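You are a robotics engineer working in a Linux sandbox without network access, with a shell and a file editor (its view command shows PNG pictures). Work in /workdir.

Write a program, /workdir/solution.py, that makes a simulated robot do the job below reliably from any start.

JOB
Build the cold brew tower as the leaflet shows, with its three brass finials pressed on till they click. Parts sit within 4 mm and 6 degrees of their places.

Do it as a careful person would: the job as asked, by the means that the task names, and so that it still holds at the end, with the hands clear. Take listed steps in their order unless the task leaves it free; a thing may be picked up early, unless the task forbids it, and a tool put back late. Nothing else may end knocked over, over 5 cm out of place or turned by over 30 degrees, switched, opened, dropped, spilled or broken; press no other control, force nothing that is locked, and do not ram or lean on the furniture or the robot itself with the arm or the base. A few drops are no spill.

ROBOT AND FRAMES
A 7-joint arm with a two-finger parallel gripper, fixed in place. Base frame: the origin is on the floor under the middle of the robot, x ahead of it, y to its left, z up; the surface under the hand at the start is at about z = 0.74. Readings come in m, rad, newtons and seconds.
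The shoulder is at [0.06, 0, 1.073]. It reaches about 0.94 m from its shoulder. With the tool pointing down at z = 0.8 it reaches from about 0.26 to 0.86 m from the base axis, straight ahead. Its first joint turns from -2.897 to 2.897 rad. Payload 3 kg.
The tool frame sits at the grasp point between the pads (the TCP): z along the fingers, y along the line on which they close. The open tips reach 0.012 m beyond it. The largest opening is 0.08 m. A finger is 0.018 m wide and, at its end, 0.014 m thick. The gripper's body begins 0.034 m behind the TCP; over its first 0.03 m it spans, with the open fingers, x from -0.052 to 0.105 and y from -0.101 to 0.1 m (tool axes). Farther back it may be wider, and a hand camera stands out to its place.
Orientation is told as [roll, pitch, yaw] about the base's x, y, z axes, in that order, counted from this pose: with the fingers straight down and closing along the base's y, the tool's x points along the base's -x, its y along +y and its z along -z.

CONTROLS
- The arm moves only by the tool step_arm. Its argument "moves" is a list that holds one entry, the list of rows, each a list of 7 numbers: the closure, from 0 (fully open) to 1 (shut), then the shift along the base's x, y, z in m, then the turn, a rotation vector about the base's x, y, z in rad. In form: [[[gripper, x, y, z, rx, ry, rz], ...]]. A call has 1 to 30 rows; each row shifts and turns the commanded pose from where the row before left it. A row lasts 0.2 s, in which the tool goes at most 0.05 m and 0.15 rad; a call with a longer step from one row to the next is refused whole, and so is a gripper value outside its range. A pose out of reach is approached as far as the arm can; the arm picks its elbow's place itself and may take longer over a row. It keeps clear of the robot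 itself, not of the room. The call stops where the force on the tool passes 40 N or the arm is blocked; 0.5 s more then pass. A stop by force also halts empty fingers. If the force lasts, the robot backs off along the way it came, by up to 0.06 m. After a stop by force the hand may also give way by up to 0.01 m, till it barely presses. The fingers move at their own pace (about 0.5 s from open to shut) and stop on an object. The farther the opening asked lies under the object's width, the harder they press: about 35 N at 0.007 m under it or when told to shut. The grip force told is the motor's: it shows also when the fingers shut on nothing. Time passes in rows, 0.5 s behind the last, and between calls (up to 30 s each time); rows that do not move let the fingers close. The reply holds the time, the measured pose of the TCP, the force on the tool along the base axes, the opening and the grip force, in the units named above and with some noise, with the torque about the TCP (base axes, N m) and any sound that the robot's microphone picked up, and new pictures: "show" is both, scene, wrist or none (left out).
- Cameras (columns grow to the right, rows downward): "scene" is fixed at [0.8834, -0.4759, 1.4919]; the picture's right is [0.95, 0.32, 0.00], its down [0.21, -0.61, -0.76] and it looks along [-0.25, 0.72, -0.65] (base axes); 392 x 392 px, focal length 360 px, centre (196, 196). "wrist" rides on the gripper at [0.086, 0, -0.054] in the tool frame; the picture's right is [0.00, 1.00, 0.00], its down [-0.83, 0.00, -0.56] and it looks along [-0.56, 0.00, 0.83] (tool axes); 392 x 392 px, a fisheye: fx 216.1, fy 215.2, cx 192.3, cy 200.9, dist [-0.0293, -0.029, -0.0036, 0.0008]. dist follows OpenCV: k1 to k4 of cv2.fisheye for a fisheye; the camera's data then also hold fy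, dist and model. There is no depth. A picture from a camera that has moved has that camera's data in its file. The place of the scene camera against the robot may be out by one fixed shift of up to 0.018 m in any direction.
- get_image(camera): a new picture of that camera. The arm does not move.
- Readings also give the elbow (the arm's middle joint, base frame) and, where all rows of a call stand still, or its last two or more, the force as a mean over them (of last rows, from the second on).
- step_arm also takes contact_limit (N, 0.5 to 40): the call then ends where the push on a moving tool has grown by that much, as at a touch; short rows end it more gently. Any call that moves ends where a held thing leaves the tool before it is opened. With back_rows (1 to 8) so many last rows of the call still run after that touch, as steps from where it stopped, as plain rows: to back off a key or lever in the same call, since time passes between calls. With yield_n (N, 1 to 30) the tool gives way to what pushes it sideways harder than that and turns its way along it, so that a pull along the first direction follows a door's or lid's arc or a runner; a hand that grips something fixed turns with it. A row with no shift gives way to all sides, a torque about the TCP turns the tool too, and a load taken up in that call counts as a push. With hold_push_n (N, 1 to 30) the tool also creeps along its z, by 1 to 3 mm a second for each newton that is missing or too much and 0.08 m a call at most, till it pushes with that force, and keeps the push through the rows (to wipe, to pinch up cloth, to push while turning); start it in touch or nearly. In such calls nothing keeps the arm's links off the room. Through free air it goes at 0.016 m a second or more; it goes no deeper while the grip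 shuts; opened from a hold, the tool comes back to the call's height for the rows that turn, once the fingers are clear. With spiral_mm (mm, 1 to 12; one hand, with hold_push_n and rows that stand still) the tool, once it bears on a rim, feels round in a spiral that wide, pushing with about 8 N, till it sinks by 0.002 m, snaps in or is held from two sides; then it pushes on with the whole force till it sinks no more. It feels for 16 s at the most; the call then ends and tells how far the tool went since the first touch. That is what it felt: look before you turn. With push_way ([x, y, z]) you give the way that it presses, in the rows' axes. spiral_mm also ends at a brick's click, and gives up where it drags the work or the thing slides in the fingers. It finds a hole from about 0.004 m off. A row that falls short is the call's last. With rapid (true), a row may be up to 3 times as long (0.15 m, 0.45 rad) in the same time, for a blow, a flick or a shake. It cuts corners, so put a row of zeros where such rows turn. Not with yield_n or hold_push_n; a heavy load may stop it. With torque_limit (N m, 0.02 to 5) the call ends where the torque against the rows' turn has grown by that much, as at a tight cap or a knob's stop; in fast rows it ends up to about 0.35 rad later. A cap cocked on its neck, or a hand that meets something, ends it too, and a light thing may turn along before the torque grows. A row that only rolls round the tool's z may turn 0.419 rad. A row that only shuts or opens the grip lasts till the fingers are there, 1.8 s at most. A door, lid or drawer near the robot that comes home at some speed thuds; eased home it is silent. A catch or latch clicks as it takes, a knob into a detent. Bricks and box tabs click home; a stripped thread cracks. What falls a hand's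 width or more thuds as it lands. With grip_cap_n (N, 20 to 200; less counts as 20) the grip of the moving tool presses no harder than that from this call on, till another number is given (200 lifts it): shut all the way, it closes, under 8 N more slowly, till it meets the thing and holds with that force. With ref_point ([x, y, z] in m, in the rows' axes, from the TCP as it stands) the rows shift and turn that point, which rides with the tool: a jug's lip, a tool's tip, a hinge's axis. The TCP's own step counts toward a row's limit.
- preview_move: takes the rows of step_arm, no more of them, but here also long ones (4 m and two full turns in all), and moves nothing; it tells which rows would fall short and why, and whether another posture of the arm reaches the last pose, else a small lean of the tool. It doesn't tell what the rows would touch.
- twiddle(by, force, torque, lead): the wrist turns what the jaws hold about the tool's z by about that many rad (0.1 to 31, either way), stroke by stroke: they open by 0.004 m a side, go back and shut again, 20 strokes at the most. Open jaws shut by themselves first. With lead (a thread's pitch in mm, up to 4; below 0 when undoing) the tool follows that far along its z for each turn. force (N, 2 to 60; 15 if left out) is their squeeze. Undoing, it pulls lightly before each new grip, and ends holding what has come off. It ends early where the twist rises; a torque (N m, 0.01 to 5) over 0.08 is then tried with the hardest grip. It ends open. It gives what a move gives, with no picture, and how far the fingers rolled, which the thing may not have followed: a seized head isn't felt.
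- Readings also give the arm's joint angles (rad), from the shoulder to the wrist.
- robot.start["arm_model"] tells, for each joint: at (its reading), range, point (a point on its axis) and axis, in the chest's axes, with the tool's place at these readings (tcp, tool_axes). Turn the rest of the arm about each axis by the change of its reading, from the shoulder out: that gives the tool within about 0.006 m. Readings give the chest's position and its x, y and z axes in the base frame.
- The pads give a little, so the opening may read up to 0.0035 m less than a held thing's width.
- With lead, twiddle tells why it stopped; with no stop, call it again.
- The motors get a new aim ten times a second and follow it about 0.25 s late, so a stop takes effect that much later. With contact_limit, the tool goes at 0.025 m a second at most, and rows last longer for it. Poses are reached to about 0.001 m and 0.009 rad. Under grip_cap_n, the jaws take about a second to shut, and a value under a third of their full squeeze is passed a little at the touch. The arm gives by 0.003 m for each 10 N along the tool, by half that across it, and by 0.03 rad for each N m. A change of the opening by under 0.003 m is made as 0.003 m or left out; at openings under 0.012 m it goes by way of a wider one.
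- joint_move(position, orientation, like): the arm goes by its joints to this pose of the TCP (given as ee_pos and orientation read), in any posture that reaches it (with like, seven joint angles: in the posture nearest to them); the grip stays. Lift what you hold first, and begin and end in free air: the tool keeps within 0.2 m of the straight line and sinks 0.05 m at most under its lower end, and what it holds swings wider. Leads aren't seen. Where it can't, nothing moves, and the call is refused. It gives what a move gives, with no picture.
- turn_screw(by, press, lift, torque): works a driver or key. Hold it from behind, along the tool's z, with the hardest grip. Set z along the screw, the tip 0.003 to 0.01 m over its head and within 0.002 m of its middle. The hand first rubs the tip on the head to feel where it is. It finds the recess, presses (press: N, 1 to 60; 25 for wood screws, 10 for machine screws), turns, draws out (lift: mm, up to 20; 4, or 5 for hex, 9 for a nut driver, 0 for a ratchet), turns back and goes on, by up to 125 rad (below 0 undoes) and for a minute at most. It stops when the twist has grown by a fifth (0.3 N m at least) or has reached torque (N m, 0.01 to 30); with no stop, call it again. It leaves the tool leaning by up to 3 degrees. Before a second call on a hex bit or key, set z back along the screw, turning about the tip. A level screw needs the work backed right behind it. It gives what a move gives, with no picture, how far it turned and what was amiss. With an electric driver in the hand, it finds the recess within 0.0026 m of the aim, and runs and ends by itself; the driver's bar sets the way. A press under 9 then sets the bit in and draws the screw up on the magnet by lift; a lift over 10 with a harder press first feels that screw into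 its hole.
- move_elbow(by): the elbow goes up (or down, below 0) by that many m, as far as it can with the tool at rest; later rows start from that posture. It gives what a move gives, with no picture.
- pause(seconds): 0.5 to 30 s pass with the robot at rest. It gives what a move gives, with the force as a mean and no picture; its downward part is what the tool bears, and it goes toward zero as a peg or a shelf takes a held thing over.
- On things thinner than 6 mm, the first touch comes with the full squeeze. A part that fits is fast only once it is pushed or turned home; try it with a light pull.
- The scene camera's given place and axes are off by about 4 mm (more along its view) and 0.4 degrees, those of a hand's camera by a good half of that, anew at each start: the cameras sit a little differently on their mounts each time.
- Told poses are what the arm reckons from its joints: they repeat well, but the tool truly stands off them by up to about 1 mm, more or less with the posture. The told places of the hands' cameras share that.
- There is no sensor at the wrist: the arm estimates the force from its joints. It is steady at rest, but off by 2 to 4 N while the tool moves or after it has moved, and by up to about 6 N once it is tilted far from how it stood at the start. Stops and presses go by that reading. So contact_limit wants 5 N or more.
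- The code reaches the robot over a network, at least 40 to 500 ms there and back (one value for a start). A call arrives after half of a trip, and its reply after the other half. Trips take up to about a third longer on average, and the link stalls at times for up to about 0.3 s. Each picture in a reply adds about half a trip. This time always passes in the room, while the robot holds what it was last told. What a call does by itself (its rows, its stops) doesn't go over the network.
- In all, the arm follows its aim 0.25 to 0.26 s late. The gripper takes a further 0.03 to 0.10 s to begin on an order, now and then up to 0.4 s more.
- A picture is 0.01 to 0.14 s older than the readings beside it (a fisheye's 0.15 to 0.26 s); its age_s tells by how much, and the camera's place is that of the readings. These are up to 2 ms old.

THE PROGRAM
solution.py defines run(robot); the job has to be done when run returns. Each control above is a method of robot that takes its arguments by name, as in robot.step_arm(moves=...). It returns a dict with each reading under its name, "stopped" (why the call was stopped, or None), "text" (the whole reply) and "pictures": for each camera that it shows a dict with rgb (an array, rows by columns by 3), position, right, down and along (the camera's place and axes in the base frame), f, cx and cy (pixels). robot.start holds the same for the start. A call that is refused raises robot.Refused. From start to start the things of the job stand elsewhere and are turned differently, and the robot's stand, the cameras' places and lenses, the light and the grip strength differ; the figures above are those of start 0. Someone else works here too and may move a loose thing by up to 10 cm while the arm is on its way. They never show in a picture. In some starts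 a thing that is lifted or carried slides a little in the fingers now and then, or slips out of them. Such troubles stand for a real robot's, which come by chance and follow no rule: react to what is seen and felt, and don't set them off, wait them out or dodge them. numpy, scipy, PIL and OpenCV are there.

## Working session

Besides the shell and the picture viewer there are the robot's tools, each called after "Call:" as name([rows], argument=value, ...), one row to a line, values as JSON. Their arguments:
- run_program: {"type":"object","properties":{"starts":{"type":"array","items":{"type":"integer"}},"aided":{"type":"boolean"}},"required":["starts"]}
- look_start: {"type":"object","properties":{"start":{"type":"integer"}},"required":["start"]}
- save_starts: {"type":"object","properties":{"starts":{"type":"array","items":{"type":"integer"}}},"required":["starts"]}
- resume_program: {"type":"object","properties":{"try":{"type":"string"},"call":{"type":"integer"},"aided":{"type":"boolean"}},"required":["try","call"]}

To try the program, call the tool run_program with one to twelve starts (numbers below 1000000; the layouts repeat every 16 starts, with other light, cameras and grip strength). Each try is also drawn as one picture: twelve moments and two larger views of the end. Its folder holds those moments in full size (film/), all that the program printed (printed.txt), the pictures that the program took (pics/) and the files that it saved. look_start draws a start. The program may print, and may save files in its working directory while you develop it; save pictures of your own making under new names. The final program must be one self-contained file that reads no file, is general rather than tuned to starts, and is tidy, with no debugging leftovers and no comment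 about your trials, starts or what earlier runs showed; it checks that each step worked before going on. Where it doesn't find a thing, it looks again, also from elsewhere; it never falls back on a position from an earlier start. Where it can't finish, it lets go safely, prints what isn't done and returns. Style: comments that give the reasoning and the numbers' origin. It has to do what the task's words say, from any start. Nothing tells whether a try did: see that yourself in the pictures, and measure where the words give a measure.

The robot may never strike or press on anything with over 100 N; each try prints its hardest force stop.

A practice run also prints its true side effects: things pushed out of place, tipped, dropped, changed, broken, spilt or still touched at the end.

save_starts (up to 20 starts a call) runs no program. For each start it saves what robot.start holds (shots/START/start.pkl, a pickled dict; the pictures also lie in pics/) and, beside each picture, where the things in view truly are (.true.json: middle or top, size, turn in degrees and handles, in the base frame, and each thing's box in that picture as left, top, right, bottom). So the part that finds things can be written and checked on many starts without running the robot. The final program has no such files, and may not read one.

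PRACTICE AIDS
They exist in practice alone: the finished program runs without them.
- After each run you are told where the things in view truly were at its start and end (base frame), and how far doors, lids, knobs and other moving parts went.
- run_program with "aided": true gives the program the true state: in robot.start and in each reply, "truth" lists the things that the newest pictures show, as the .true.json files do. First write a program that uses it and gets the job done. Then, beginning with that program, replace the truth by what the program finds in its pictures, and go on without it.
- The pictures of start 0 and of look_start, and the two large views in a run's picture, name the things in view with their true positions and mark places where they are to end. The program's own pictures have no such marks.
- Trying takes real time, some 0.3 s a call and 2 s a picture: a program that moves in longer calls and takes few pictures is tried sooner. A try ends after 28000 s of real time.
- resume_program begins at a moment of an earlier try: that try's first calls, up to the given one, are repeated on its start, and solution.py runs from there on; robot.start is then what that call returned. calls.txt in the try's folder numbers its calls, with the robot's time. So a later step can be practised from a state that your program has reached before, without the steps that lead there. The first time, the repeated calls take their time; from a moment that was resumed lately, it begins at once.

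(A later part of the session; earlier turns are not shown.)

```bash
cd /workdir && cat src/f_plan.py
```

```text
# --------------------------------------------------------------------------
# The leaflet, and which part to take how.
# --------------------------------------------------------------------------

@dataclass
class Step:
    """One part to be set down.  Its gates are the heights of its foot over the
    seat at which it has to be lined up before it goes lower."""
    name: str
    kind: str
    hosts: tuple           # names of the parts that it sits on
    spot: tuple            # where its foot goes, in a host's frame
    gates: tuple
    caged: bool = False    # the hand has to reach down between the walnut posts
    guide: str = None      # a part to aim by where the host itself shows badly
    threads: str = None    # a rod that goes through its hole at the first gate
    place: Part = None     # the seat, if that is not on the tower

    def seat(self, tower):
        if self.place:
            return self.place
        points = np.array([tower[name].point(self.spot) for name in self.hosts])
        middle, yaw = points.mean(0), tower["base"].yaw
        if len(points) == 3:
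            yaw += np.mean(wrap(np.arctan2(*(points - middle)[:, 1::-1].T) - yaw, THIRDS[1]))
        return Part(self.kind, middle, turn(yaw), built=True)


def setting_down(place):
    """The step that sets a part on the table, or back into the rack."""
    return Step(f"{place.kind}, set aside", place.kind, (), (), (0.02 * place.racked,), place=place)


def leaflet_steps():
    """The leaflet's pictures 2 to 13.  Heights follow from the parts' sizes; the
    first gate of a caged part is where the hand's body passes the pins."""
    walnut, beech = (tuple(f"{wood} post {n}" for n in (1, 2, 3)) for wood in ("walnut", "beech"))
    return [*(Step(name, "walnut post", ("base",), (*way[:2] * PITCH, 0.010), (0.016,))
              for name, way in zip(walnut, heading(THIRDS))),
            Step("coaster", "coaster", ("base",), (0, 0, 0.022), (0.097, 0.004), caged=True),
            Step("carafe", "carafe", ("coaster",), (0, 0, 0.012), (0.057, 0.004), caged=True),
            Step("white lid", "white lid", ("carafe",), (0, 0, 0.066), (0.018, 0.006), caged=True),
            Step("lower shelf", "shelf", walnut, (0, 0, 0.136), (0.026,)),
            Step("grounds glass", "grounds glass", ("lower shelf",), (0, 0, -0.008), (0.020,)),
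            Step("filter", "filter", ("grounds glass",), (0, 0, 0.005), (0.051, 0.017)),
            Step("red lid", "red lid", ("grounds glass",), (0, 0, 0.050), (0.035, 0.006), threads="filter"),
            *(Step(name, "beech post", (under,), (0, 0, 0.148), (0.014,), guide="lower shelf")
              for name, under in zip(beech, walnut)),
            Step("upper shelf", "shelf", beech, (0, 0, 0.100), (0.022,)),
            *(Step(f"finial {n}", "finial", (under,), (0, 0, 0.112), (0.010,), guide="upper shelf")
              for n, under in enumerate(beech, 1)),
            Step("water glass", "water glass", ("upper shelf",), (0, 0, -0.008), (0.020,)),
            Step("needle", "needle", ("water glass",), (0, 0, 0.005), (0.070, 0.015)),
            Step("blue lid", "blue lid", ("water glass",), (0, 0, 0.069), (0.041, 0.006), threads="needle")]


PITCHES = np.radians([0, 10, -10, 18, -18, 26, -26, 34, -34, 42, -42, 50, -50])
SLANTS = np.radians([0, 15, -15, 30, -30, 40, -40, 48, 56, 64])    # over a lying part; with more the hand meets the table
ROLLS = (0.0, 0.2, -0.2, 0.38, -0.38)    # round a lying glass; with more the lower finger meets the table
STEEP = np.radians(22)    # with more tilt than this the camera sees the seat badly
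HOVER = 0.012             # a part is looked at this far over each gate
# These have a broad, flat foot and room for a tilted hand beside them.  If one
# falls over, it is stood on the table and taken anew, which is more exact.
STANDING_UP = ("beech post", "filter", "carafe", "grounds glass", "water glass")
TIPPY = ("walnut post", "needle")    # too slim a foot to be stood on the table


def loose(kind, parts):
    return [part for part in parts if part.kind == kind and not part.built]


def without(parts, *some):
    return [part for part in parts if part not in some]


def is_at(part, seat, within):
    """Whether a loose part stands at its seat on the tower."""
    return seat.built and np.linalg.norm(part.at - seat.at) < within and not part.lying


def lift_for(part):
    """From the grip up to where the fingertips are over the part, and a part from
    the rack is out of its hole even if it has slid."""
    return part.shape.width + 0.02 if part.lying else part.shape.overlap + 0.012 + 0.022 * part.racked


def grips_for(part, step):
    if part.lying and part.kind in STANDING_UP and not step.place:
        return []
    if part.lying:
        return [Grip(part.kind, slant + lean, lower=lower, roll=roll) for roll in (ROLLS if part.shape.clear else (0.0,))
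                for lower in np.arange(0, part.shape.tips - 0.0015, 0.025 + 0.02 * part.shape.clear) for slant in SLANTS for lean in (-part.lean, part.lean)]
    if step.caged:
        return [Grip(part.kind, 0.0, behind=0.003)]
    return [Grip(part.kind, pitch, arm) for pitch in PITCHES for arm in ((0, np.pi) if part.kind == "shelf" else (0,))]


class Planner:
    def __init__(self, room, steps):
        self.room, self.steps = room, steps

    def best_pose(self, grip, part, cylinders, rise, near=0.0):
        """The tool's pose on the part with the most room, and its merit."""
        balls, best = hand_balls(grip.opening), (-np.inf, None)
        # On the tower and beside a lying part, the fingertips are meant to come
        # close over what the part rests on, so the room is judged from higher up.
        spare = 0.008 * part.built + 0.003 * part.lying
        for pose in sorted(grip.poses(part), key=lambda pose: abs(pose.twist - near)):
            cost = 0.0004 * abs(pose.twist - near)
            if AMPLE - cost <= best[0]:
                break
            room = self.room.shaft(pose.moved(spare * UP), rise, balls, cylinders)
            if room >= TIGHT and min(room, AMPLE) - cost > best[0]:
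                best = min(room, AMPLE) - cost, pose
        return best

    def seat_pose(self, grip, step, seat, cylinders, near=0.0):
        if step.caged:
            # The hand fits only with its camera in a gap and its back to a post,
            # turned by 0.03 in favour of its thicker end.
            poses = [grip.pose(seat, yaw) for yaw in seat.yaw + THIRDS + 0.03]
            return AMPLE, min((pose for pose in poses if pose.possible()), key=lambda pose: abs(pose.twist - 0.3))
        return self.best_pose(replace(grip, roll=0.0), seat, cylinders, step.gates[0] + HOVER, near)

    def plan(self, candidates, parts, step, seat, margin=0.0):
        """The best part, grip and pose to take one of the candidates with, such
        that the same grip also serves at the seat.  None if there is none."""
        best = (-np.inf, None)
        for part in candidates:
            cylinders = cylinders_of(without(parts, part)) + [0, 0, margin, 0, margin]
            for grip in grips_for(part, step):
                # Upright grips hold best, a shelf is best held under the camera, and a
                # post that is out of the rack goes first, before it is knocked about.
                cost = (0.008 * abs(abs(grip.pitch) - seat.lean) + 0.015 * abs(grip.roll) + 0.001 * grip.arm
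                        + 0.05 * grip.lower + 0.03 * part.racked)
                if AMPLE - cost <= best[0]:
                    continue
                if is_at(part, seat, 0.01):
                    merit, pose = self.seat_pose(grip, step, replace(seat, at=part.at), cylinders)
                else:
                    merit, pose = self.best_pose(grip, part, cylinders, lift_for(part))
                if merit - cost > best[0]:
                    merit = min(merit, self.seat_pose(grip, step, seat, cylinders)[0])
                if merit - cost > best[0]:
                    best = merit - cost, (part, grip, pose)
        return best[1]

    def lifting(self, part, parts):
        """The grips that can at least lift the part from among the others."""
        cylinders = cylinders_of(without(parts, part))
        return (grip for grip in grips_for(part, setting_down(part)) if self.best_pose(grip, part, cylinders, lift_for(part))[1])

    def foreseen(self, tower):
        """The tower as it will stand in the end."""
        tower = dict(tower)
        for step in self.steps:
            if step.name not in tower:
                tower[step.name] = step.seat(tower)
        return tower

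    def free_spots(self, part, cylinders, size):
        """The roomiest spots within easy reach, near ones first, 4 cm apart."""
        cells = self.room.cells[::10, ::10].reshape(-1, 3)
        gaps = (np.hypot(*(cells[:, None, :2] - cylinders[:, :2]).T) - cylinders[:, 2:3]).min(0)
        room = np.min([gaps, self.room.from_edge(cells) - 0.02, self.room.from_leaflet(cells)], 0) - size
        reach = np.hypot(*(cells - SHOULDER)[:, :2].T)
        merit = np.minimum(room, 0.07) - 0.03 * np.hypot(*(cells - part.at)[:, :2].T)
        usable, spots = np.flatnonzero((room > 0.015) & (reach > 0.38) & (reach < 0.74)), []
        for cell in cells[usable[np.argsort(-merit[usable])]]:
            if len(spots) < 25 and all(apart(cell, spot) > 0.039 for spot in spots):
                spots.append(cell)
        return spots

    def parking(self, part, parts, tower):
        """The step that moves the part to a spot where it is easy to take when the
        tower stands; a lying part that cannot be stood up is laid down there.
        None if it cannot be moved."""
        now = cylinders_of(without(parts, part))
        later = np.vstack([now, cylinders_of(self.foreseen(tower).values())])
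        grips = {replace(grip, roll=0.0) for grip in self.lifting(part, parts)}
        kept_free = np.vstack([later, cylinders_of(other for other in without(parts, part) if other.lying) + [0, 0, 0.1, 0, 0]])
        stands = part.kind in STANDING_UP or not (part.lying or part.kind in TIPPY)
        leans = [0.0] * stands + list(part.shape.lies[:1]) * bool(part.lying or not stands)
        for lean in leans if grips else ():
            size = part.shape.height / 2 if lean else np.abs(np.array(part.shape.solid)[:, :3]).sum(1).max()
            turns = np.arange(4) * (np.pi / 2 if lean else np.pi / 6) if lean or part.kind == "shelf" else (0.0,)
            for cell in self.free_spots(part, kept_free, size):
                for spot in (resting(part.kind, cell, polar(cell)[1] + np.pi + angle, lean) for angle in turns):
                    easy = Grip(part.kind, 0.82 - lean if lean else 0.0)
                    if (self.best_pose(easy, spot, later, 0.06)[0] > 0.008
                            and any(self.best_pose(grip, spot, now, 0.04)[0] > 0.005 for grip in grips)):
                        return setting_down(spot)
        return None

    def clearing(self, parts, tower, parked):
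        """A loose part that should be moved now, with the step for that: one that
        could not be taken at its turn, because it has fallen over, is too far for
        an upright grip, behind the tower or hemmed in; or else what hems it in."""
        seats, then = self.foreseen(tower), list(parts)
        for step in (step for step in self.steps if step.name not in tower):
            candidates, seat = loose(step.kind, then), seats[step.name]
            movable = [part for part in then if not (part.built or part.kind == "rack" or part in parked)]
            plan = self.plan(candidates, then, step, seat, margin=0.002)
            if plan is None:
                suspects = chain((part for part in candidates if not part.racked),
                                 self.blockers(candidates, movable, then, parts, step, seat))
            else:
                suspects = [plan[0]] if abs(plan[1].pitch) > STEEP and not (plan[0].lying or plan[0].racked) else []
            for part in suspects:
                if part in movable and (parking := self.parking(part, parts, tower)):
                    return part, parking
            then = without(then, *(plan or candidates)[:1]) + [seat]
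        return None

    def blockers(self, candidates, movable, then, now, step, seat):
        """The fewest neighbours that have to go so that a candidate can be taken at
        its turn, or at least be moved, then or now.  The rack is emptied last."""
        for part in candidates:
            near = sorted(without(movable, part), key=lambda other: apart(other.middle, part.middle))[:7]
            for frees in (lambda gone: self.plan([part], without(then, *gone), step, seat),
                          lambda gone: any(self.lifting(part, without(then, *gone))),
                          lambda gone: any(self.lifting(part, without(now, *gone)))):
                if frees(near):
                    for other in sorted(near[::-1], key=lambda other: not other.racked):
                        if frees(without(near, other)):
                            near.remove(other)
                    yield from near
                    return
```

```bash
cd /workdir && cat src/g_bench.py
```

```text
# --------------------------------------------------------------------------
# Moving about the table and keeping track of what stands on it.
# --------------------------------------------------------------------------

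FOUND = 0.55    # map score from which the base is believed
SURE = 0.42     # share of its outline that a part must show to count as found anew


class Bench:
    def __init__(self, robot):
        self.arm = Arm(robot)
        self.start = robot.start
        self.mount = np.zeros(7)
        self.room = None
        self.parts = []       # all that stands on the table or in the tower
        self.tower = {}       # name -> part, for what is built
        self.held = None      # the part in the hand, in tool axes
        self.haunts = []      # where it comes from and where it is to go
        self.missing = []     # parts that are yet to be found again, each with guesses
        self.way_out = None   # height to rise to before the hand may go sideways
        self.parked = []      # loose parts that have been moved to a better spot
        self.changed = True   # loose parts have moved since the last planning

    def besides(self, *parts):
        """All that could hide the given parts."""
        return without(self.parts, *parts) + ([self.held_part()] if self.held else [])

    def balls(self):
        return hand_balls(max(self.arm.opening, FULL_OPENING * (1 - self.arm.closure)), self.held)

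    def held_part(self):
        return in_room(self.held, self.arm.tcp, self.arm.axes)

    def attempt(self, poses, **options):
        """A move that may be stopped; returns why.  Losing the part is trouble."""
        why = self.arm.move(poses, **options)
        if why and "left the tool" in why:
            # The jaws tell for sure: a sliding post may yet be caught by its pin.
            # With no part held, this is a late word of a loss that they have shown.
            why = self.arm.move(rest=3) or why if self.held else self.arm.move(poses, **options)
        if self.held and self.arm.opening < 0.004:    # the thinnest stem is 0.008
            part, self.held = self.held_part(), None
            under = [top for x, y, r, _, top in cylinders_of(self.parts) if apart(part.at, (x, y)) < r and top < part.at[2] + 0.005]
            self.missing.append((resting(part.kind, part.middle, part.yaw, floor=max(under, default=TABLE)), self.haunts))
            self.arm.jaws(part.shape.width + 0.01)
            raise Trouble(f"the {part.kind} slipped out of the fingers")
        return why

    def go(self, poses, **options):
        why = self.attempt(poses, **options)
        if why:
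            raise Trouble(why)

    def rise(self, pose):
        """Straight up to the pose's height.  After a push, the first try only
        takes the load off, as the commanded pose lies deep."""
        for _ in range(3):
            if self.arm.tcp[2] < pose.tcp[2] - 0.002:
                self.go([replace(pose, tcp=self.arm.pose.at_height(pose.tcp[2]).tcp)], step=0.006)

    def follow(self, path, **options):
        """Go along a path through free air, and 5 cm back if something is there."""
        start = self.arm.pose
        why = self.attempt(path, **options)
        if why:
            path = [start] + path
            reached = np.argmin([np.linalg.norm(pose.tcp - self.arm.tcp) + 0.1 * abs(wrap(pose.yaw - self.arm.pose.yaw))
                                 for pose in path])
            self.attempt(path[max(reached - 2, 0):max(reached, 1)][::-1], step=0.01)
            if "force" in why or "blocked" in why:
                self.room.caution += 0.01
            self.arm.straighten()
            raise Trouble(why)

    def travel(self, goal, **options):
        """Go to a free pose round whatever is in the way."""
        if self.way_out:
            self.rise(self.arm.pose.at_height(self.way_out))
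            self.way_out = None
        up, across, down = self.room.route(self.arm.pose, goal, self.balls(), cylinders_of(self.parts))
        # A repeated pose makes a still row, which keeps the arm from cutting the corner.
        path = up + up[-1:] + across + across[-1:]
        if len(across) > 4:
            self.follow(path)
            self.arm.straighten()
            path = []
        self.follow(path + down + [goal], **options)

    def view(self):
        return View(self.arm.reply, "wrist", self.mount)

    def look(self, pose=None):
        """A wrist picture; it is up to 0.26 s old, so the arm rests first."""
        if pose is None:
            self.go([], rest=1, show="wrist")
        else:
            self.travel(pose, rest=2, show="wrist")
        return self.view()

    def outlook(self, pose, target, lowest, overhead=False):
        """A free pose like the given one, but higher, that has the target in view;
        None if there is none.  Overhead puts the camera as nearly over it as may
        be: from there, an error in height does not turn into one in position."""
        balls, cylinders = self.balls(), cylinders_of(self.parts)
        options = [(share, lift) for share in (1, 0.7, 0.4, 0)[0 if overhead else 3:] for lift in np.arange(0, 0.3, 0.015)]
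        for share, lift in sorted(options, key=lambda option: option[1] - 0.12 * option[0]):
            found = pose.at_height(lowest + lift).moved(share * (target - pose.camera) * [1, 1, 0]).within_reach()
            if found.possible() and found.sees(target) and self.room.clearance(found, balls, cylinders) > 0.01:
                return found
        return None

    # ---- the survey ----

    def scan(self, stops):
        """Pictures from 0.25 over the table, which is above all loose parts."""
        views = []
        for r, azimuth, twist in stops:
            pose = facing(heading(azimuth) * r + [*SHOULDER[:2], TABLE + 0.25], twist)
            self.go(sweep(self.arm.pose, pose), rest=2, show="wrist")
            views.append(self.view())
        self.arm.straighten()
        return views

    def survey(self):
        """Find the base, calibrate the camera on it and map everything else."""
        views = [View(self.start, camera, self.mount) for camera in ("scene", "wrist")]
        base, score = TableMap(views, SHOULDER, 0.9).find("base", [])
        if score < FOUND:
            views = self.scan((0.55, azimuth, 0) for azimuth in np.arange(1.8, -1.9, -0.6))
            base, score = TableMap(views, SHOULDER, 0.9).find("base", [])
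        if score < FOUND:
            raise Trouble("the base is nowhere to be seen")
        fan = polar(base.at)[1] + np.linspace(0.75, -0.75, 5)
        views = self.scan([(0.42, azimuth, 0) for azimuth in fan] + [(0.66, azimuth, 0) for azimuth in fan[::-1]]
                          + [(0.70, azimuth, np.pi) for azimuth in fan])

        base, _ = TableMap(views, base.at, 0.2).find("base", [])
        middle = base.point([[0, 0, 0.026]])
        near = [view for view in views if apart(view.eye, base.at) < 0.27 and view.shows(view.project(middle))[0]]
        self.mount, base, support = calibrate(near, self.base_in(near, base, []), [], self.mount, 1.0)
        DEV.note("calibrated", self.mount * 1e3, base.at, base.yaw, support)  #dev
        if support < SEEN:
            raise Trouble("the base's outline does not fit the pictures")
        for view in views:
            view.remount(self.mount)
        self.tower["base"] = base = replace(base, built=True)
        self.map_table(views, base)

    @staticmethod
    def base_in(views, base, others):
        """The base's exact place, from a rough one, and the turn at which three
        spots on the pitch circle are darker than the wood round them."""
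        nearest = nearest_views(views, base)[0]
        found, _ = measure([nearest], base, others, (0.01, 0.01, 0.01, 0, 0, 0),
                           [(0, span(0.012, 0.002)), (1, span(0.012, 0.002)), (2, span(0.008, 0.004))])
        red = np.log(nearest.rgb[..., 0] + 6)
        spots = cv2.GaussianBlur(red, (0, 0), 1.5) - cv2.GaussianBlur(red, (0, 0), 5)
        yaws = span(np.pi / 3, 0.01)
        holes = found.point(heading(yaws[:, None] + THIRDS) * PITCH + 0.026 * UP)
        return resting("base", found.at, found.yaw + yaws[sample(spots, nearest.project(holes)).sum(1).argmin()])

    def refine_mount(self):
        """Views of the base from four sides and two heights pin the camera's
        mount down at working distance."""
        base = self.tower["base"]
        for _ in range(3):
            views = []
            for twist, height in ((np.pi, 0.2), (np.pi, 0.09), (np.pi / 2, 0.09), (0, 0.09), (-np.pi / 2, 0.09), (0, 0.2)):
                pose = facing(base.at, twist)
                if pose := self.outlook(pose.moved(0.05 * heading(pose.yaw)), base.middle, TABLE + height):
                    views.append(self.look(pose))
                    if not self.is_there(base, views[-1], 0.004):
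                        break
            else:
                self.mount, found, support = calibrate(views, base, self.besides(base), self.mount, 0.5)
                DEV.note("calibrated", self.mount * 1e3, found.at, found.yaw, support)  #dev
                base.at, base.axes = found.at, found.axes
                return
        raise Trouble("the base did not stay where it was seen")

    def map_table(self, views, base):
        table = TableMap(views, base.at, 0.6)
        leaflet, score = table.find("leaflet", [])
        self.room = Room(table, leaflet if score > 0.4 else None)
        rack, _ = table.find("rack", [base])
        self.parts = [base, rack, *self.rack_contents(rack, views)]
        # The hole farthest from the rack is filled first, so no post has to be lifted over another.
        base.axes = turn(max(base.yaw + THIRDS, key=lambda yaw: heading(yaw) @ (base.at - rack.at)))
        for kind in LOOSE_KINDS:
            part, score = table.find(kind, self.parts)
            DEV.note("found", kind, part.at, round(score, 2))  #dev
            if score < 0.8:    # its colour leaves a doubt, so its outline decides
                part, score = max((fit_standing(nearest_views(views, place)[:3], place, self.parts, 0.008)
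                                   for place, _ in table.places(kind, self.parts, 5)), key=lambda fit: fit[1])
                DEV.note("  !! outline", kind, part.at, round(score, 2))  #dev
            if score < SEEN:    # the search then spreads out from the base
                self.missing.append((resting(kind, base.at), []))
            else:
                self.parts.append(resting(kind, part.at, part.yaw))

    def rack_contents(self, rack, views):
        """The rack's outline fits either way round; its posts tell which."""
        views = nearest_views(views, rack)[:4]
        found, _ = measure(views, rack, [], (0.005, 0.005, 0, 0, 0, 0.05),
                           [(0, span(0.008, 0.002)), (1, span(0.008, 0.002)), (5, span(0.08, 0.02))])
        rack.at, rack.axes = found.at, found.axes
        best = (-1, [])
        for flip in (1, -1):
            posts = [Part(kind, rack.point(np.multiply(spot, (flip, flip, 1))), np.eye(3), racked=True)
                     for kind, spot in RACK_PLACES]
            support = np.mean([measure(views, post, [rack], (0.001, 0.001, 0, 0, 0, 0))[1] for post in posts])
            DEV.note("rack", flip, support)  #dev
            best = max(best, (support, posts), key=lambda b: b[0])
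        return best[1]

    # ---- keeping track ----

    @staticmethod
    def locate(part, view, others):
        """The part as a close view shows it, and the share of its outline that was found."""
        turns = part.kind in PERIODS or part.lying
        search = [(0, span(0.007, 0.001)), (1, span(0.007, 0.001))] + [(5, span(0.06, 0.03))] * int(turns)
        found, support = measure([view], part, others, (0.004, 0.004, 0.0006, 0, 0, 0.05 * turns), search, pivot=part.middle)
        DEV.fit("locate", view, part, found, support, others)  #dev
        return replace(found, at=np.r_[found.at[:2], part.at[2]]), support

    def is_there(self, part, view, within, adopt=False):
        """Whether the part is within so much of its believed place.  If not, or if
        told to, it takes the place where it is seen; if it is gone, it is sought."""
        before = part.middle
        found, support = self.locate(part, view, self.besides(part))
        if support < SEEN:
            self.find_again(part)
        elif adopt or apart(before, found.middle) > within:
            part.at, part.axes = found.at, found.axes
        return np.linalg.norm(before - part.middle) < within

    def neighbours_there(self, part, view):
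        """Make sure that the loose parts round this one are still where they were,
        as the hand is about to pass close by them."""
        return all(self.is_there(other, view, 0.006) for other in without(self.parts, part)
                   if other.kind in LOOSE_KINDS and not other.built and apart(other.at, part.at) < 0.2
                   and in_sight(view, other, self.besides(other)) > 0.45)

    def search_stops(self, middle):
        """The middle, then rings round it: someone moves a thing by up to 0.1, and
        a fallen post may roll on to the table's end."""
        stops = np.array([middle + r * heading(angle) for r, count in ((0, 1), (0.1, 3), (0.27, 6), (0.5, 10))
                          for angle in np.arange(count) * 2 * np.pi / count]) * [1, 1, 0] + TABLE * UP
        reach = np.hypot(*(stops - SHOULDER)[:, :2].T)
        return stops[(self.room.from_edge(stops) > -0.05) & (reach > 0.34) & (reach < 1.0)]

    def search(self, part, others, guesses):
        """Look down on one stop after another, from over the tallest loose part,
        until something fits the part's outline and still does from close by."""
        views, doubted = [], []
        for stop in self.search_stops(part.middle):
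            if not (pose := self.outlook(facing(stop, 0.0), stop, TABLE + max(part.shape.height + 0.06, 0.21))):
                continue
            views.append(self.look(pose))
            found, support = recognise(views[-3:], part, others, self.room, stop, 0.22, guesses)
            DEV.note("again", part.kind, found.middle, "lean %.2f sup %.2f" % (found.lean, support))  #dev
            if support < SEEN or any(apart(found.middle, place) < 0.01 for place in doubted):
                continue
            # Its height shows between a view from aside, across a rod, and one from overhead.
            pose = facing(found.middle, wrap(found.yaw + np.pi / 2 - polar(found.middle)[1], np.pi) * found.lying)
            lowest = max(found.cylinders()[:, 4].max() + 0.03, TABLE + 0.1)
            poses = [self.outlook(pose.moved(-0.04 * heading(pose.yaw)), found.middle, lowest),
                     self.outlook(pose, found.middle, lowest, overhead=True)]
            views += [self.look(pose) for pose in poses if pose]
            doubted.append(found.middle)
            found, support = recognise(views[-2:], part, others, self.room, found.middle, 0.1, [found])
            DEV.note("again close", part.kind, found.middle, "lean %.2f yaw %.2f sup %.2f" % (found.lean, found.yaw, support))  #dev
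            if support >= SURE and max(self.locate(found, view, others)[1] for view in views[-2:]) >= SEEN:
                return self.base_in(views, found, others) if part.kind == "base" else found
        raise Trouble(f"the {part.kind} is nowhere to be seen")

    def find_again(self, part, guesses=()):
        """Find a part that has fallen or has been moved.  The tower moves as a whole,
        and so does the rack with what stands in it."""
        group = list(self.tower.values()) if part.built else [part]
        if part.racked:
            group = loose("rack", self.parts) + [other for other in self.parts if other.racked]
        before = as_one(group) if part.built or part.racked else replace(part)
        found = self.search(before, without(self.parts, *group), [before, *guesses])
        if part.built or part.racked:
            carry_along(group, before, found)
        else:
            part.at, part.axes, part.racked = found.at, found.axes, found.racked
        if part not in self.parts:
            self.parts.append(part)
        if np.linalg.norm(before.middle - found.middle) > 0.01 or found.lying:
            self.changed, self.parked = True, []


def carry_along(group, before, after):
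    """Move the parts of a group over the table as one of them has moved."""
    rotation, origin, goal = turn(after.yaw - before.yaw), before.at, np.r_[after.at[:2], before.at[2]]
    for member in group:
        member.at, member.axes = goal + rotation @ (member.at - origin), rotation @ member.axes
```

```bash
cd /workdir && cat src/h_job.py
```

```text
# --------------------------------------------------------------------------
# Taking parts and seating them.
# --------------------------------------------------------------------------

# Where to try again after landing on a rim: most seats leave 0.5 to 1 mm of play.
# A long part may also have swung between the pads, which moves its foot along x.
PECKS = [np.zeros(3)] * 2 + [r * heading(angle) for r in (0.0009, 0.0018) for angle in np.array([0, 3, 1, 4, 2, 5]) * np.pi / 3]
SWINGS = [np.array([x, 0, 0]) for x in (0.003, -0.003, 0.005, -0.005)]
CHAMFERED = ("walnut post", "beech post", "shelf", "finial", "needle")    # these find their way under a push


def slide_of(part):
    """How much lower a held part may hang: it can slide till it leaves the
    fingers, and a flat one can swing between them."""
    return max(part.shape.overlap, 0.025)


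class Builder(Bench):
    def __init__(self, robot):
        super().__init__(robot)
        self.steps = leaflet_steps()
        self.planner = None
        self.grip = None          # how the held part was taken,
        self.first_seen = None    # how it looked in the hand then,
        self.last_seen = None     # and how since
        self.clicks_before = 0    # clicks heard before the latest part went to its seat
        self.undone = []          # what went wrong for good

    # ---- taking ----

    def approach(self, part, grip, pose, rise):
        """Measure the part from above and bring the open jaws over it.  There it gets
        a second look, as it may have been moved meanwhile.  Returns the pose for
        the grip, or None if things do not stand as they did for the plan."""
        self.arm.closure, yaw = 1 - grip.opening / FULL_OPENING, part.yaw
        slender = part.shape.height > 0.1 and not part.lying    # its sides are seen best from the slant
        view = self.look(self.outlook(pose, part.point([0, 0, grip.hold]), pose.tcp[2] + rise, not slender) or pose.moved(rise * UP))
        if not (self.is_there(part, view, 0.005, adopt=True) and self.neighbours_there(part, view)):
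            return None
        pose = grip.pose(part, pose.yaw + wrap(part.yaw - yaw))
        view = self.look(pose.moved(rise * UP))
        return pose if self.is_there(part, view, 0.003) and self.neighbours_there(part, view) else None

    def take(self, candidates, step):
        """Grip one of the candidates in a way that suits the step, and lift it."""
        for _ in range(5):
            seat = step.seat(self.tower)
            plan = self.planner.plan(candidates, self.parts, step, seat)
            if plan is None:
                self.changed = True
                raise Trouble(f"no room for a grip on the {step.kind}")
            part, grip, pose = plan
            DEV.note("plan", part.kind, "r %.2f twist %.2f pitch %.2f lower %.2f" % (polar(part.at)[0], pose.twist, grip.pitch, grip.lower))  #dev
            rise = lift_for(part) + step.gates[0] * is_at(part, seat, 0.03)
            if pose := self.approach(part, grip, pose, rise):
                break
        else:
            raise Trouble(f"the {step.kind} was never where it was looked for")
        above = pose.moved(rise * UP)
        if np.linalg.norm(self.arm.tcp - above.tcp) > 0.002:
            self.travel(above)
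        self.way_out = above.tcp[2]
        # The force reading may jump by itself, so only a second stop is believed.
        why = self.attempt([pose], step=0.005, contact_limit=TOUCH) and self.attempt([pose], step=0.005, contact_limit=TOUCH)
        if why is None:
            self.servo(np.zeros(3), pose.tcp, 0.001)
        if why or np.linalg.norm(self.arm.tcp - pose.tcp) > 0.002:
            raise Trouble(f"the fingers did not get down round the {part.kind}")
        self.arm.jaws(0.0, show="wrist")
        DEV.note("gripped", part.kind, self.arm.opening, self.arm.reply["finger_force"])  #dev
        if abs(self.arm.opening - part.shape.width + 0.0008) > 0.0025:    # the pads give by 0.8 mm
            opening = self.arm.opening
            self.arm.jaws(grip.opening)
            raise Trouble(f"the jaws closed to {opening:.4f} on the {part.kind}")
        self.parts.remove(part)
        self.grip, self.haunts = grip, [part, replace(seat, built=False)]
        self.held = in_tool(part, self.arm.tcp, self.arm.axes)
        self.first_seen, _ = self.in_hand(self.view(), self.held, (0.001, 0.001, 0.0007, 0, 0.005, 0), (), "ref")
        self.held, self.first_seen = centred(self.held), centred(self.first_seen)
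        self.last_seen = self.first_seen
        self.go([above], step=0.006)

    def in_hand(self, view, held, spread, search, tag=None):
        """The held part as a picture shows it, in tool axes, and by how many of its
        outline points more than chance (one in five) lie on edges.  Slides and
        swings run up the picture, so only edges across that way count, unless
        the part was taken lying and its distance is in doubt as well."""
        tcp, axes, level = self.arm.tcp, self.arm.axes, turn(self.arm.pose.yaw)
        found, support = measure([view], in_room(held, tcp, axes), self.parts, spread, search, level, tcp)
        if tag: DEV.fit(tag, view, in_room(held, tcp, axes), found, support, self.parts, level)  #dev
        points, normals = visible_outline(view, found, self.parts)
        if not len(points):
            return held, 0.0
        uv = view.project(found.point(points))
        offset, _ = view.edge_near(uv, normals, 2)
        edge = uv + offset[:, None] * normals
        on_edge = view.evidence(edge, normals) * np.exp(-offset ** 2 / 2)
        crowd = np.exp(-((edge[:, None] - edge) ** 2).sum(-1) / 2).sum(1)    # rings seen edge-on must not all claim one edge
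        score = (on_edge - 0.2) / crowd @ np.maximum(normals[:, 1] ** 2, self.haunts[0].lying)
        if held.kind in ("finial", "needle"):
            # These show few such edges.  But brass is warm or dark, so where the top
            # should be and the picture is pale, the part is not.
            top = view.project(found.point((found.shape.height - np.arange(0.002, 0.015, SPACING))[:, None] * UP))
            warm, _, light = tints(sample(view.rgb, top)).T
            score -= (ramp(warm, 0.3, 0.15) * ramp(light, 3.9, 4.3)) @ view.shows(top)
        return in_tool(found, tcp, axes), score

    def check_hand(self, view, tag):
        """Follow the part if it has slid or swung between the pads.  A swing runs
        along the line of sight, where a fit wanders easily, so each freedom has to
        earn some outline points.  The sideways place is always taken as seen:
        then the camera's own error cancels against the seat's."""
        slides, swings = (2, np.arange(-slide_of(self.held), 0.006, 0.0007)), (4, span(0.3, 0.02))
        fits, ways = [], [(0, self.first_seen, (0.0003, 0.001, 0.0003, 0, 0.002, 0), ()),
                          (0, self.last_seen, (0.0003, 0.001, 0.0003, 0, 0.002, 0), ()),
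                          (3, self.first_seen, (0.0003, 0.001, 0.01, 0, 0.002, 0), [slides]),
                          (8, self.first_seen, (0.001, 0.001, 0.01, 0, 0.1, 0), [slides, swings])]
        if self.haunts[0].lying:    # it may have slid across its length as it was lifted
            ways.append((12, self.first_seen, (0.01, 0.001, 0.01, 0, 0.1, 0),
                         [(0, span(0.012, 0.0015)), (2, span(0.015, 0.001)), swings]))
        for cost, start, spread, search in ways:
            found, points = self.in_hand(view, start, spread, search)
            if not search:
                found = replace(start, at=np.array([start.at[0], found.at[1], start.at[2]]))
            fits.append((points - cost, found))
        points, found = max(fits, key=lambda fit: fit[0])
        DEV.hand(tag, self, view, fits, found)  #dev
        if points > 0:
            self.held = replace(found, at=self.held.at + found.at - self.last_seen.at,
                                axes=found.axes @ self.last_seen.axes.T @ self.held.axes)
            self.last_seen = found

    # ---- seating ----

    def servo(self, point, goal, within=0.00035):
        """Bring a point of the tool over the goal, by the readings.  The joints
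        stick through steps under 1 mm, so a small step backs off first."""
        for _ in range(6):
            miss = (goal - self.arm.tcp - self.arm.axes @ point) * [1, 1, 0]
            size = np.linalg.norm(miss)
            DEV.trace(size)  #dev
            if size < within:
                break
            pose = self.arm.pose
            self.go([pose.moved(miss)] if size > 0.0012 else [pose.moved(-0.0015 * miss / size)] * 2 + [pose.moved(0.6 * miss)])

    def pose_for(self, step, yaw, height):
        """The tool's pose that holds the part as it is to rest, so high over its seat."""
        seat, axis = step.seat(self.tower), FINGERS_DOWN @ self.held.axes[:, 2]
        pose = Pose(np.zeros(3), yaw, lean_toward(seat, yaw) - np.arctan2(axis[0], axis[2]))
        if step.caged:    # between the posts the hand can neither tilt nor shift
            if abs(pose.pitch) > 0.09 or abs(self.held.at[0] - self.grip.behind) > 0.003:
                raise Trouble(f"the {step.kind} hangs askew in the fingers")
            pose.pitch = 0.0
        if step.kind == "shelf":
            pose.yaw += wrap(seat.yaw - in_room(self.held, pose.tcp, pose.axes).yaw, THIRDS[1])
        return pose.moved(seat.at + height * UP - pose.axes @ self.held.at)

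    def over_seat(self, step):
        return self.held_part().at[2] - step.seat(self.tower).at[2]

    def check_seat(self, step, view):
        """Measure what the part is to sit on.  False if the tower has been moved."""
        seen = []
        for name in (step.guide,) if step.guide else step.hosts:
            host = self.tower[name]
            others = self.besides(host)
            if in_sight(view, host, others) > 0.1:
                found, support = measure([view], host, others, (0.002, 0.002, 0.0007, 0, 0, 0.02 * (host.kind in ("base", "shelf"))),
                                         [(0, span(0.003, 0.001)), (1, span(0.003, 0.001))])
                DEV.fit("hover", view, host, found, support, others, turn(self.arm.pose.yaw))  #dev
                seen.append(support)
                if support >= SEEN:
                    carry_along(self.tower.values() if step.guide else [host], replace(host), found)
        return max(seen, default=1) > SEEN / 2

    def rod_top(self, step, view):
        """Where the rod ends that the lid has to be threaded on; it may lean."""
        rod = self.tower[step.threads]
        found, support = measure([view], rod, self.besides(rod), (0.0005, 0.0005, 0.0007, 0.03, 0.03, 0),
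                                 [(3, span(0.05, 0.01)), (4, span(0.05, 0.01))])
        DEV.fit("rod", view, rod, found, support, self.besides(rod), turn(self.arm.pose.yaw))  #dev
        return (found if support >= SEEN else rod).point([0, 0, rod.shape.height])

    def push(self, force):
        self.attempt([], rest=8, hold_push_n=force, push_way=[0, 0, -1])

    def descend(self, step, gate, end):
        """Down from over the gate until something is touched; slowly through the
        gate itself, so that a landing on a rim stays light."""
        lined_up, height = self.arm.pose, self.over_seat(step)
        heights = [*np.arange(height - 0.0012, max(gate - 0.004, end), -0.0012), end]
        return self.attempt([lined_up.moved((z - height) * UP) for z in heights], step=0.002 if end < 0 else 0.005,
                            contact_limit=TOUCH)

    def pass_gate(self, step, yaw, number):
        """From over one gate, down to over the next one or onto the seat."""
        gate, last = step.gates[number], number + 1 == len(step.gates)
        # Depths are felt to about 0.6 mm; a finial rests 1.5 mm high, on its catch.
        seated = np.clip(0.6 * gate, 0.0024, 0.003) + 0.0015 * (step.kind == "finial")
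        for tries, peck in enumerate(PECKS + SWINGS * (self.held.shape.tips > 0.055)):
            if step.place and tries == 2:    # it is down, and hangs lower in the fingers than was seen
                seated = gate - 0.004 if gate else slide_of(self.held)
            view = self.look()
            self.check_hand(view, "hand")
            if not self.check_seat(step, view):
                self.missing.append((self.tower["base"], []))
                raise Trouble(f"the place for the {step.kind} is not as it was")
            # The last move aims 6 mm too deep, so that it ends on the seat by touch,
            # and deeper by any slide, in case that was seen wrongly.
            end = (-0.006 - np.linalg.norm(self.last_seen.at - self.first_seen.at) if last
                   else min(step.gates[number + 1] + HOVER, gate - 0.004))
            goal = self.rod_top(step, view) if step.threads and number == 0 else step.seat(self.tower).at
            shift = (goal - step.seat(self.tower).at) * [1, 1, 0] + peck @ turn(yaw).T
            why = self.attempt([self.pose_for(step, yaw, gate + 0.003).moved(shift)], step=0.003, contact_limit=TOUCH)
            if why is None:
                if gate:
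                    self.servo(self.held.at, step.seat(self.tower).at + shift, 0.00035 if last else 0.0007)
                DEV.note("miss", (self.held_part().at - step.seat(self.tower).at - shift) * 1e3)  #dev
                why = self.descend(step, gate, end)
            DEV.note("down", (why or "")[:18], (self.held_part().at - step.seat(self.tower).at) * 1e3, self.arm.reply["ft_force"])  #dev
            if why is None and not last:
                return
            if last and seated < self.over_seat(step) < gate + (0.002 if step.kind in CHAMFERED else -0.003):
                self.push(10)
                DEV.note("  !! pushed", (self.held_part().at - step.seat(self.tower).at) * 1e3, self.arm.reply["ft_force"])  #dev
            self.check_hand(self.look(), "touch")
            if last and self.over_seat(step) < seated and (why or self.over_seat(step) > end + 0.002):
                return
            DEV.note("  !! peck", step.name, self.over_seat(step) * 1e3)  #dev
            self.rise(self.pose_for(step, yaw, gate + HOVER))
        raise Trouble(f"the {step.kind} does not come to rest in its place")

    def carry(self, goal):
        """Take the held part to a pose.  It stays low until it is near there, so that
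        it cannot fall far."""
        start, balls, cylinders = self.arm.pose, self.balls(), cylinders_of(self.parts)
        low = max(start.tcp[2], passing_height(start, balls), passing_height(goal, balls))
        if self.haunts[0].racked and apart(start.tcp, goal.tcp) > 0.11:
            # A post leaves the rack on the robot's side, through a gap in the other row.
            rack = loose("rack", self.parts)[0]
            across = rack.axes[:, 1] * np.sign(rack.axes[:, 1] @ (SHOULDER - rack.at))
            way = (0.085 - (self.held_part().at - rack.at) @ across) * across
            if all(self.room.clearance(start.at_height(low).moved(share * way), balls, cylinders) > TIGHT
                   for share in np.linspace(0, 1, 12)):
                self.follow([start.at_height(low)] * 2 + [start := start.at_height(low).moved(way)], step=0.02)
        for pose in sweep(start, goal)[::-1] if goal.tcp[2] > low + 0.05 else ():
            pose = replace(pose, pitch=goal.pitch, roll=0.0).at_height(low)
            if (apart(pose.tcp, goal.tcp) > 0.16 and apart(pose.tcp, start.tcp) > 0.08
                    and self.room.shaft(pose, goal.tcp[2] - low, balls, cylinders) > 0.025):
                self.travel(pose)
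                break
        self.travel(goal)

    def put(self, step):
        """Set the held part on its seat, let go and look at it."""
        _, pose = self.planner.seat_pose(self.grip, step, step.seat(self.tower), cylinders_of(self.parts),
                                         self.arm.pose.twist if step.place else 0.0)
        if pose is None:
            raise Trouble(f"no room for the hand at the {step.kind}'s place")
        # The part may have slid down on the way, so the last stretch is guarded.
        hover, slide = self.pose_for(step, pose.yaw, step.gates[0] + HOVER), slide_of(self.held)
        DEV.drop(self, step)  #dev
        self.carry(hover.moved(slide * UP).within_reach())
        self.way_out = hover.tcp[2] + slide
        self.attempt([hover], step=0.005, contact_limit=TOUCH)
        for number in range(len(step.gates)):
            self.pass_gate(step, pose.yaw, number)
        part = step.seat(self.tower)
        part = replace(part, at=np.r_[self.held_part().at[:2], part.at[2]])
        clear = self.arm.pose.moved(max(lift_for(part) + 0.013, step.caged * (step.gates[0] + HOVER)) * UP)
        self.held, self.way_out = None, clear.tcp[2]
        self.parts.append(part)
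        self.arm.jaws(self.grip.opening)
        self.rise(clear)
        self.way_out = None
        self.check_placed(part, self.look())
        return part

    def press_home(self, finial, clicks):
        """Press on the dome with the shut fingertips until there is one more than so
        many clicks; in a grip it would slide first.  True if that was heard."""
        over = Pose(finial.at + (finial.shape.height + 0.0127 + 0.003) * UP, self.arm.pose.yaw)
        self.arm.closure = 1.0
        self.travel(over.moved(0.01 * UP), rest=2)
        self.way_out = over.tcp[2] + 0.02
        self.go([over], step=0.005, contact_limit=TOUCH)
        self.servo(np.zeros(3), over.tcp, 0.001)
        for force in (15, 22, 30, 30):
            if self.arm.clicks == clicks:
                self.push(force)
                DEV.note("pressed", force, (self.arm.tcp - over.tcp) * 1e3, self.arm.reply["ft_force"], self.arm.clicks)  #dev
        self.rise(over.at_height(self.way_out))
        return self.arm.clicks > clicks

    def check_placed(self, part, view):
        """The part must stand as it was let go; if not, it counts as loose again."""
        others, level, spin = self.besides(part), turn(self.arm.pose.yaw), 0.02 * (part.kind == "shelf")
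        seated, support = measure([view], part, others, (0.001, 0.001, 0.0007, 0.002, 0.002, spin),
                                  [(0, span(0.002, 0.001)), (1, span(0.002, 0.001))], level)
        DEV.fit("placed", view, part, seated, support, others, level)  #dev
        free, better = measure([view], part, others, (0.001, 0.001, 0.004, 0.08, 0.08, spin),
                               [(2, span(0.004, 0.001) + 0.003), (3, span(0.12, 0.03)), (4, span(0.12, 0.03))], level)
        DEV.fit("free", view, part, free, better, others, level)  #dev
        if better > support + 0.15 and (free.at[2] > part.at[2] + 0.002 or abs(free.lean - part.lean) > 0.05):
            part.at, part.axes, part.built = free.at, free.axes, False
            raise Trouble(f"the {part.kind} does not sit flat")
        if support < SEEN / 2:
            self.parts.remove(part)
            self.missing.append((replace(part, built=False, racked=False), [replace(part, built=False)]))
            raise Trouble(f"the {part.kind} is not where it was let go")
        part.at, part.axes = np.r_[seated.at[:2], part.at[2]], turn(seated.yaw, part.lean)

    # ---- the whole job ----

    def put_back(self):
        if self.held:
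            self.put(setting_down(self.haunts[0]))

    def make_room(self):
        """Move the loose parts that could not be taken at their turn."""
        for _ in LOOSE_KINDS:
            if not (self.changed and (clearing := self.planner.clearing(self.parts, self.tower, self.parked))):
                break
            part, step = clearing
            DEV.note("=== park", part.kind, step.place.middle, step.place.lean)  #dev
            self.take([part], step)
            part = self.put(step)
            self.parked += [] if part.lying else [part]
        self.changed = False

    def do(self, step):
        """One step of the leaflet, from whatever state an earlier trouble has left."""
        self.put_back()
        while self.missing:
            self.find_again(*self.missing[0])
            self.missing.pop(0)
        if step.name not in self.tower:
            self.make_room()
            self.take(loose(step.kind, self.parts), step)
            self.clicks_before = self.arm.clicks
            self.tower[step.name] = self.put(step)
        if step.kind == "finial" and not self.press_home(self.tower[step.name], self.clicks_before):
            self.undone.append(f"{step.name} did not click")

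    def build(self):
        if not DEV.restore(self):  #dev
          self.survey(); self.refine_mount()  #dev
        #final self.survey()
        #final self.refine_mount()
        self.planner = Planner(self.room, self.steps)
        for step in self.steps:
            if step.name in self.tower: continue  #dev
            if DEV.checkpoint(self, step.name): return  #dev
            for _ in range(6):
                try:
                    self.do(step)
                    break
                except Trouble as trouble:
                    print(f"{step.name}: {trouble}")
                if self.arm.crashes:
                    raise Trouble("a glass has broken")
            else:
                raise Trouble(f"the {step.name} is not in place")

    def let_go(self):
        """Free the hand: put the part back, or else lower it until it touches."""
        try:
            self.put_back()
        except Trouble:
            if self.held:
                self.attempt([self.arm.pose.moved((TABLE - self.held_part().lowest - 0.005) * UP)], step=0.005, contact_limit=TOUCH)
                self.held, self.way_out = None, self.arm.tcp[2] + 0.08
                self.arm.jaws(self.grip.opening)

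    def stand_back(self):
        """Withdraw the hand, with a last look at the whole tower."""
        tower = as_one(list(self.tower.values()))
        pose = facing(tower.at - 0.12 * heading(polar(tower.at)[1]), 0.0)
        view = self.look(self.outlook(pose, tower.middle, tower.at[2] + tower.shape.height + 0.06))
        if self.locate(tower, view, without(self.parts, *self.tower.values()))[1] < SEEN:
            self.undone.append("the tower does not look as it was built")


def centred(held):
    """Once a part is free, the jaws centre it and square it to the pads."""
    axis = held.axes[:, 2] * [1, 0, 1]
    squared = Rotation.from_rotvec(np.cross(held.axes[:, 2], axis)).as_matrix() @ held.axes
    return replace(held, at=held.at * [1, 0, 1], axes=squared)


def run(robot):
    robot = DEV.wrap(robot)  #dev
    builder = Builder(robot)
    for phase in (builder.build, builder.let_go, builder.stand_back):
        try:
            phase()
        except Trouble as trouble:
            builder.undone.append(str(trouble))
        except Exception:  #dev
            DEV.save(builder); raise  #dev
        if builder.room is None:
            break
    left = [step.name for step in builder.steps if step.name not in builder.tower]
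    if left:
        builder.undone.append("still to be placed: " + ", ".join(left))
    print("Not done: " + "; ".join(builder.undone) if builder.undone else "The tower is built.")
    DEV.save(builder)  #dev
```

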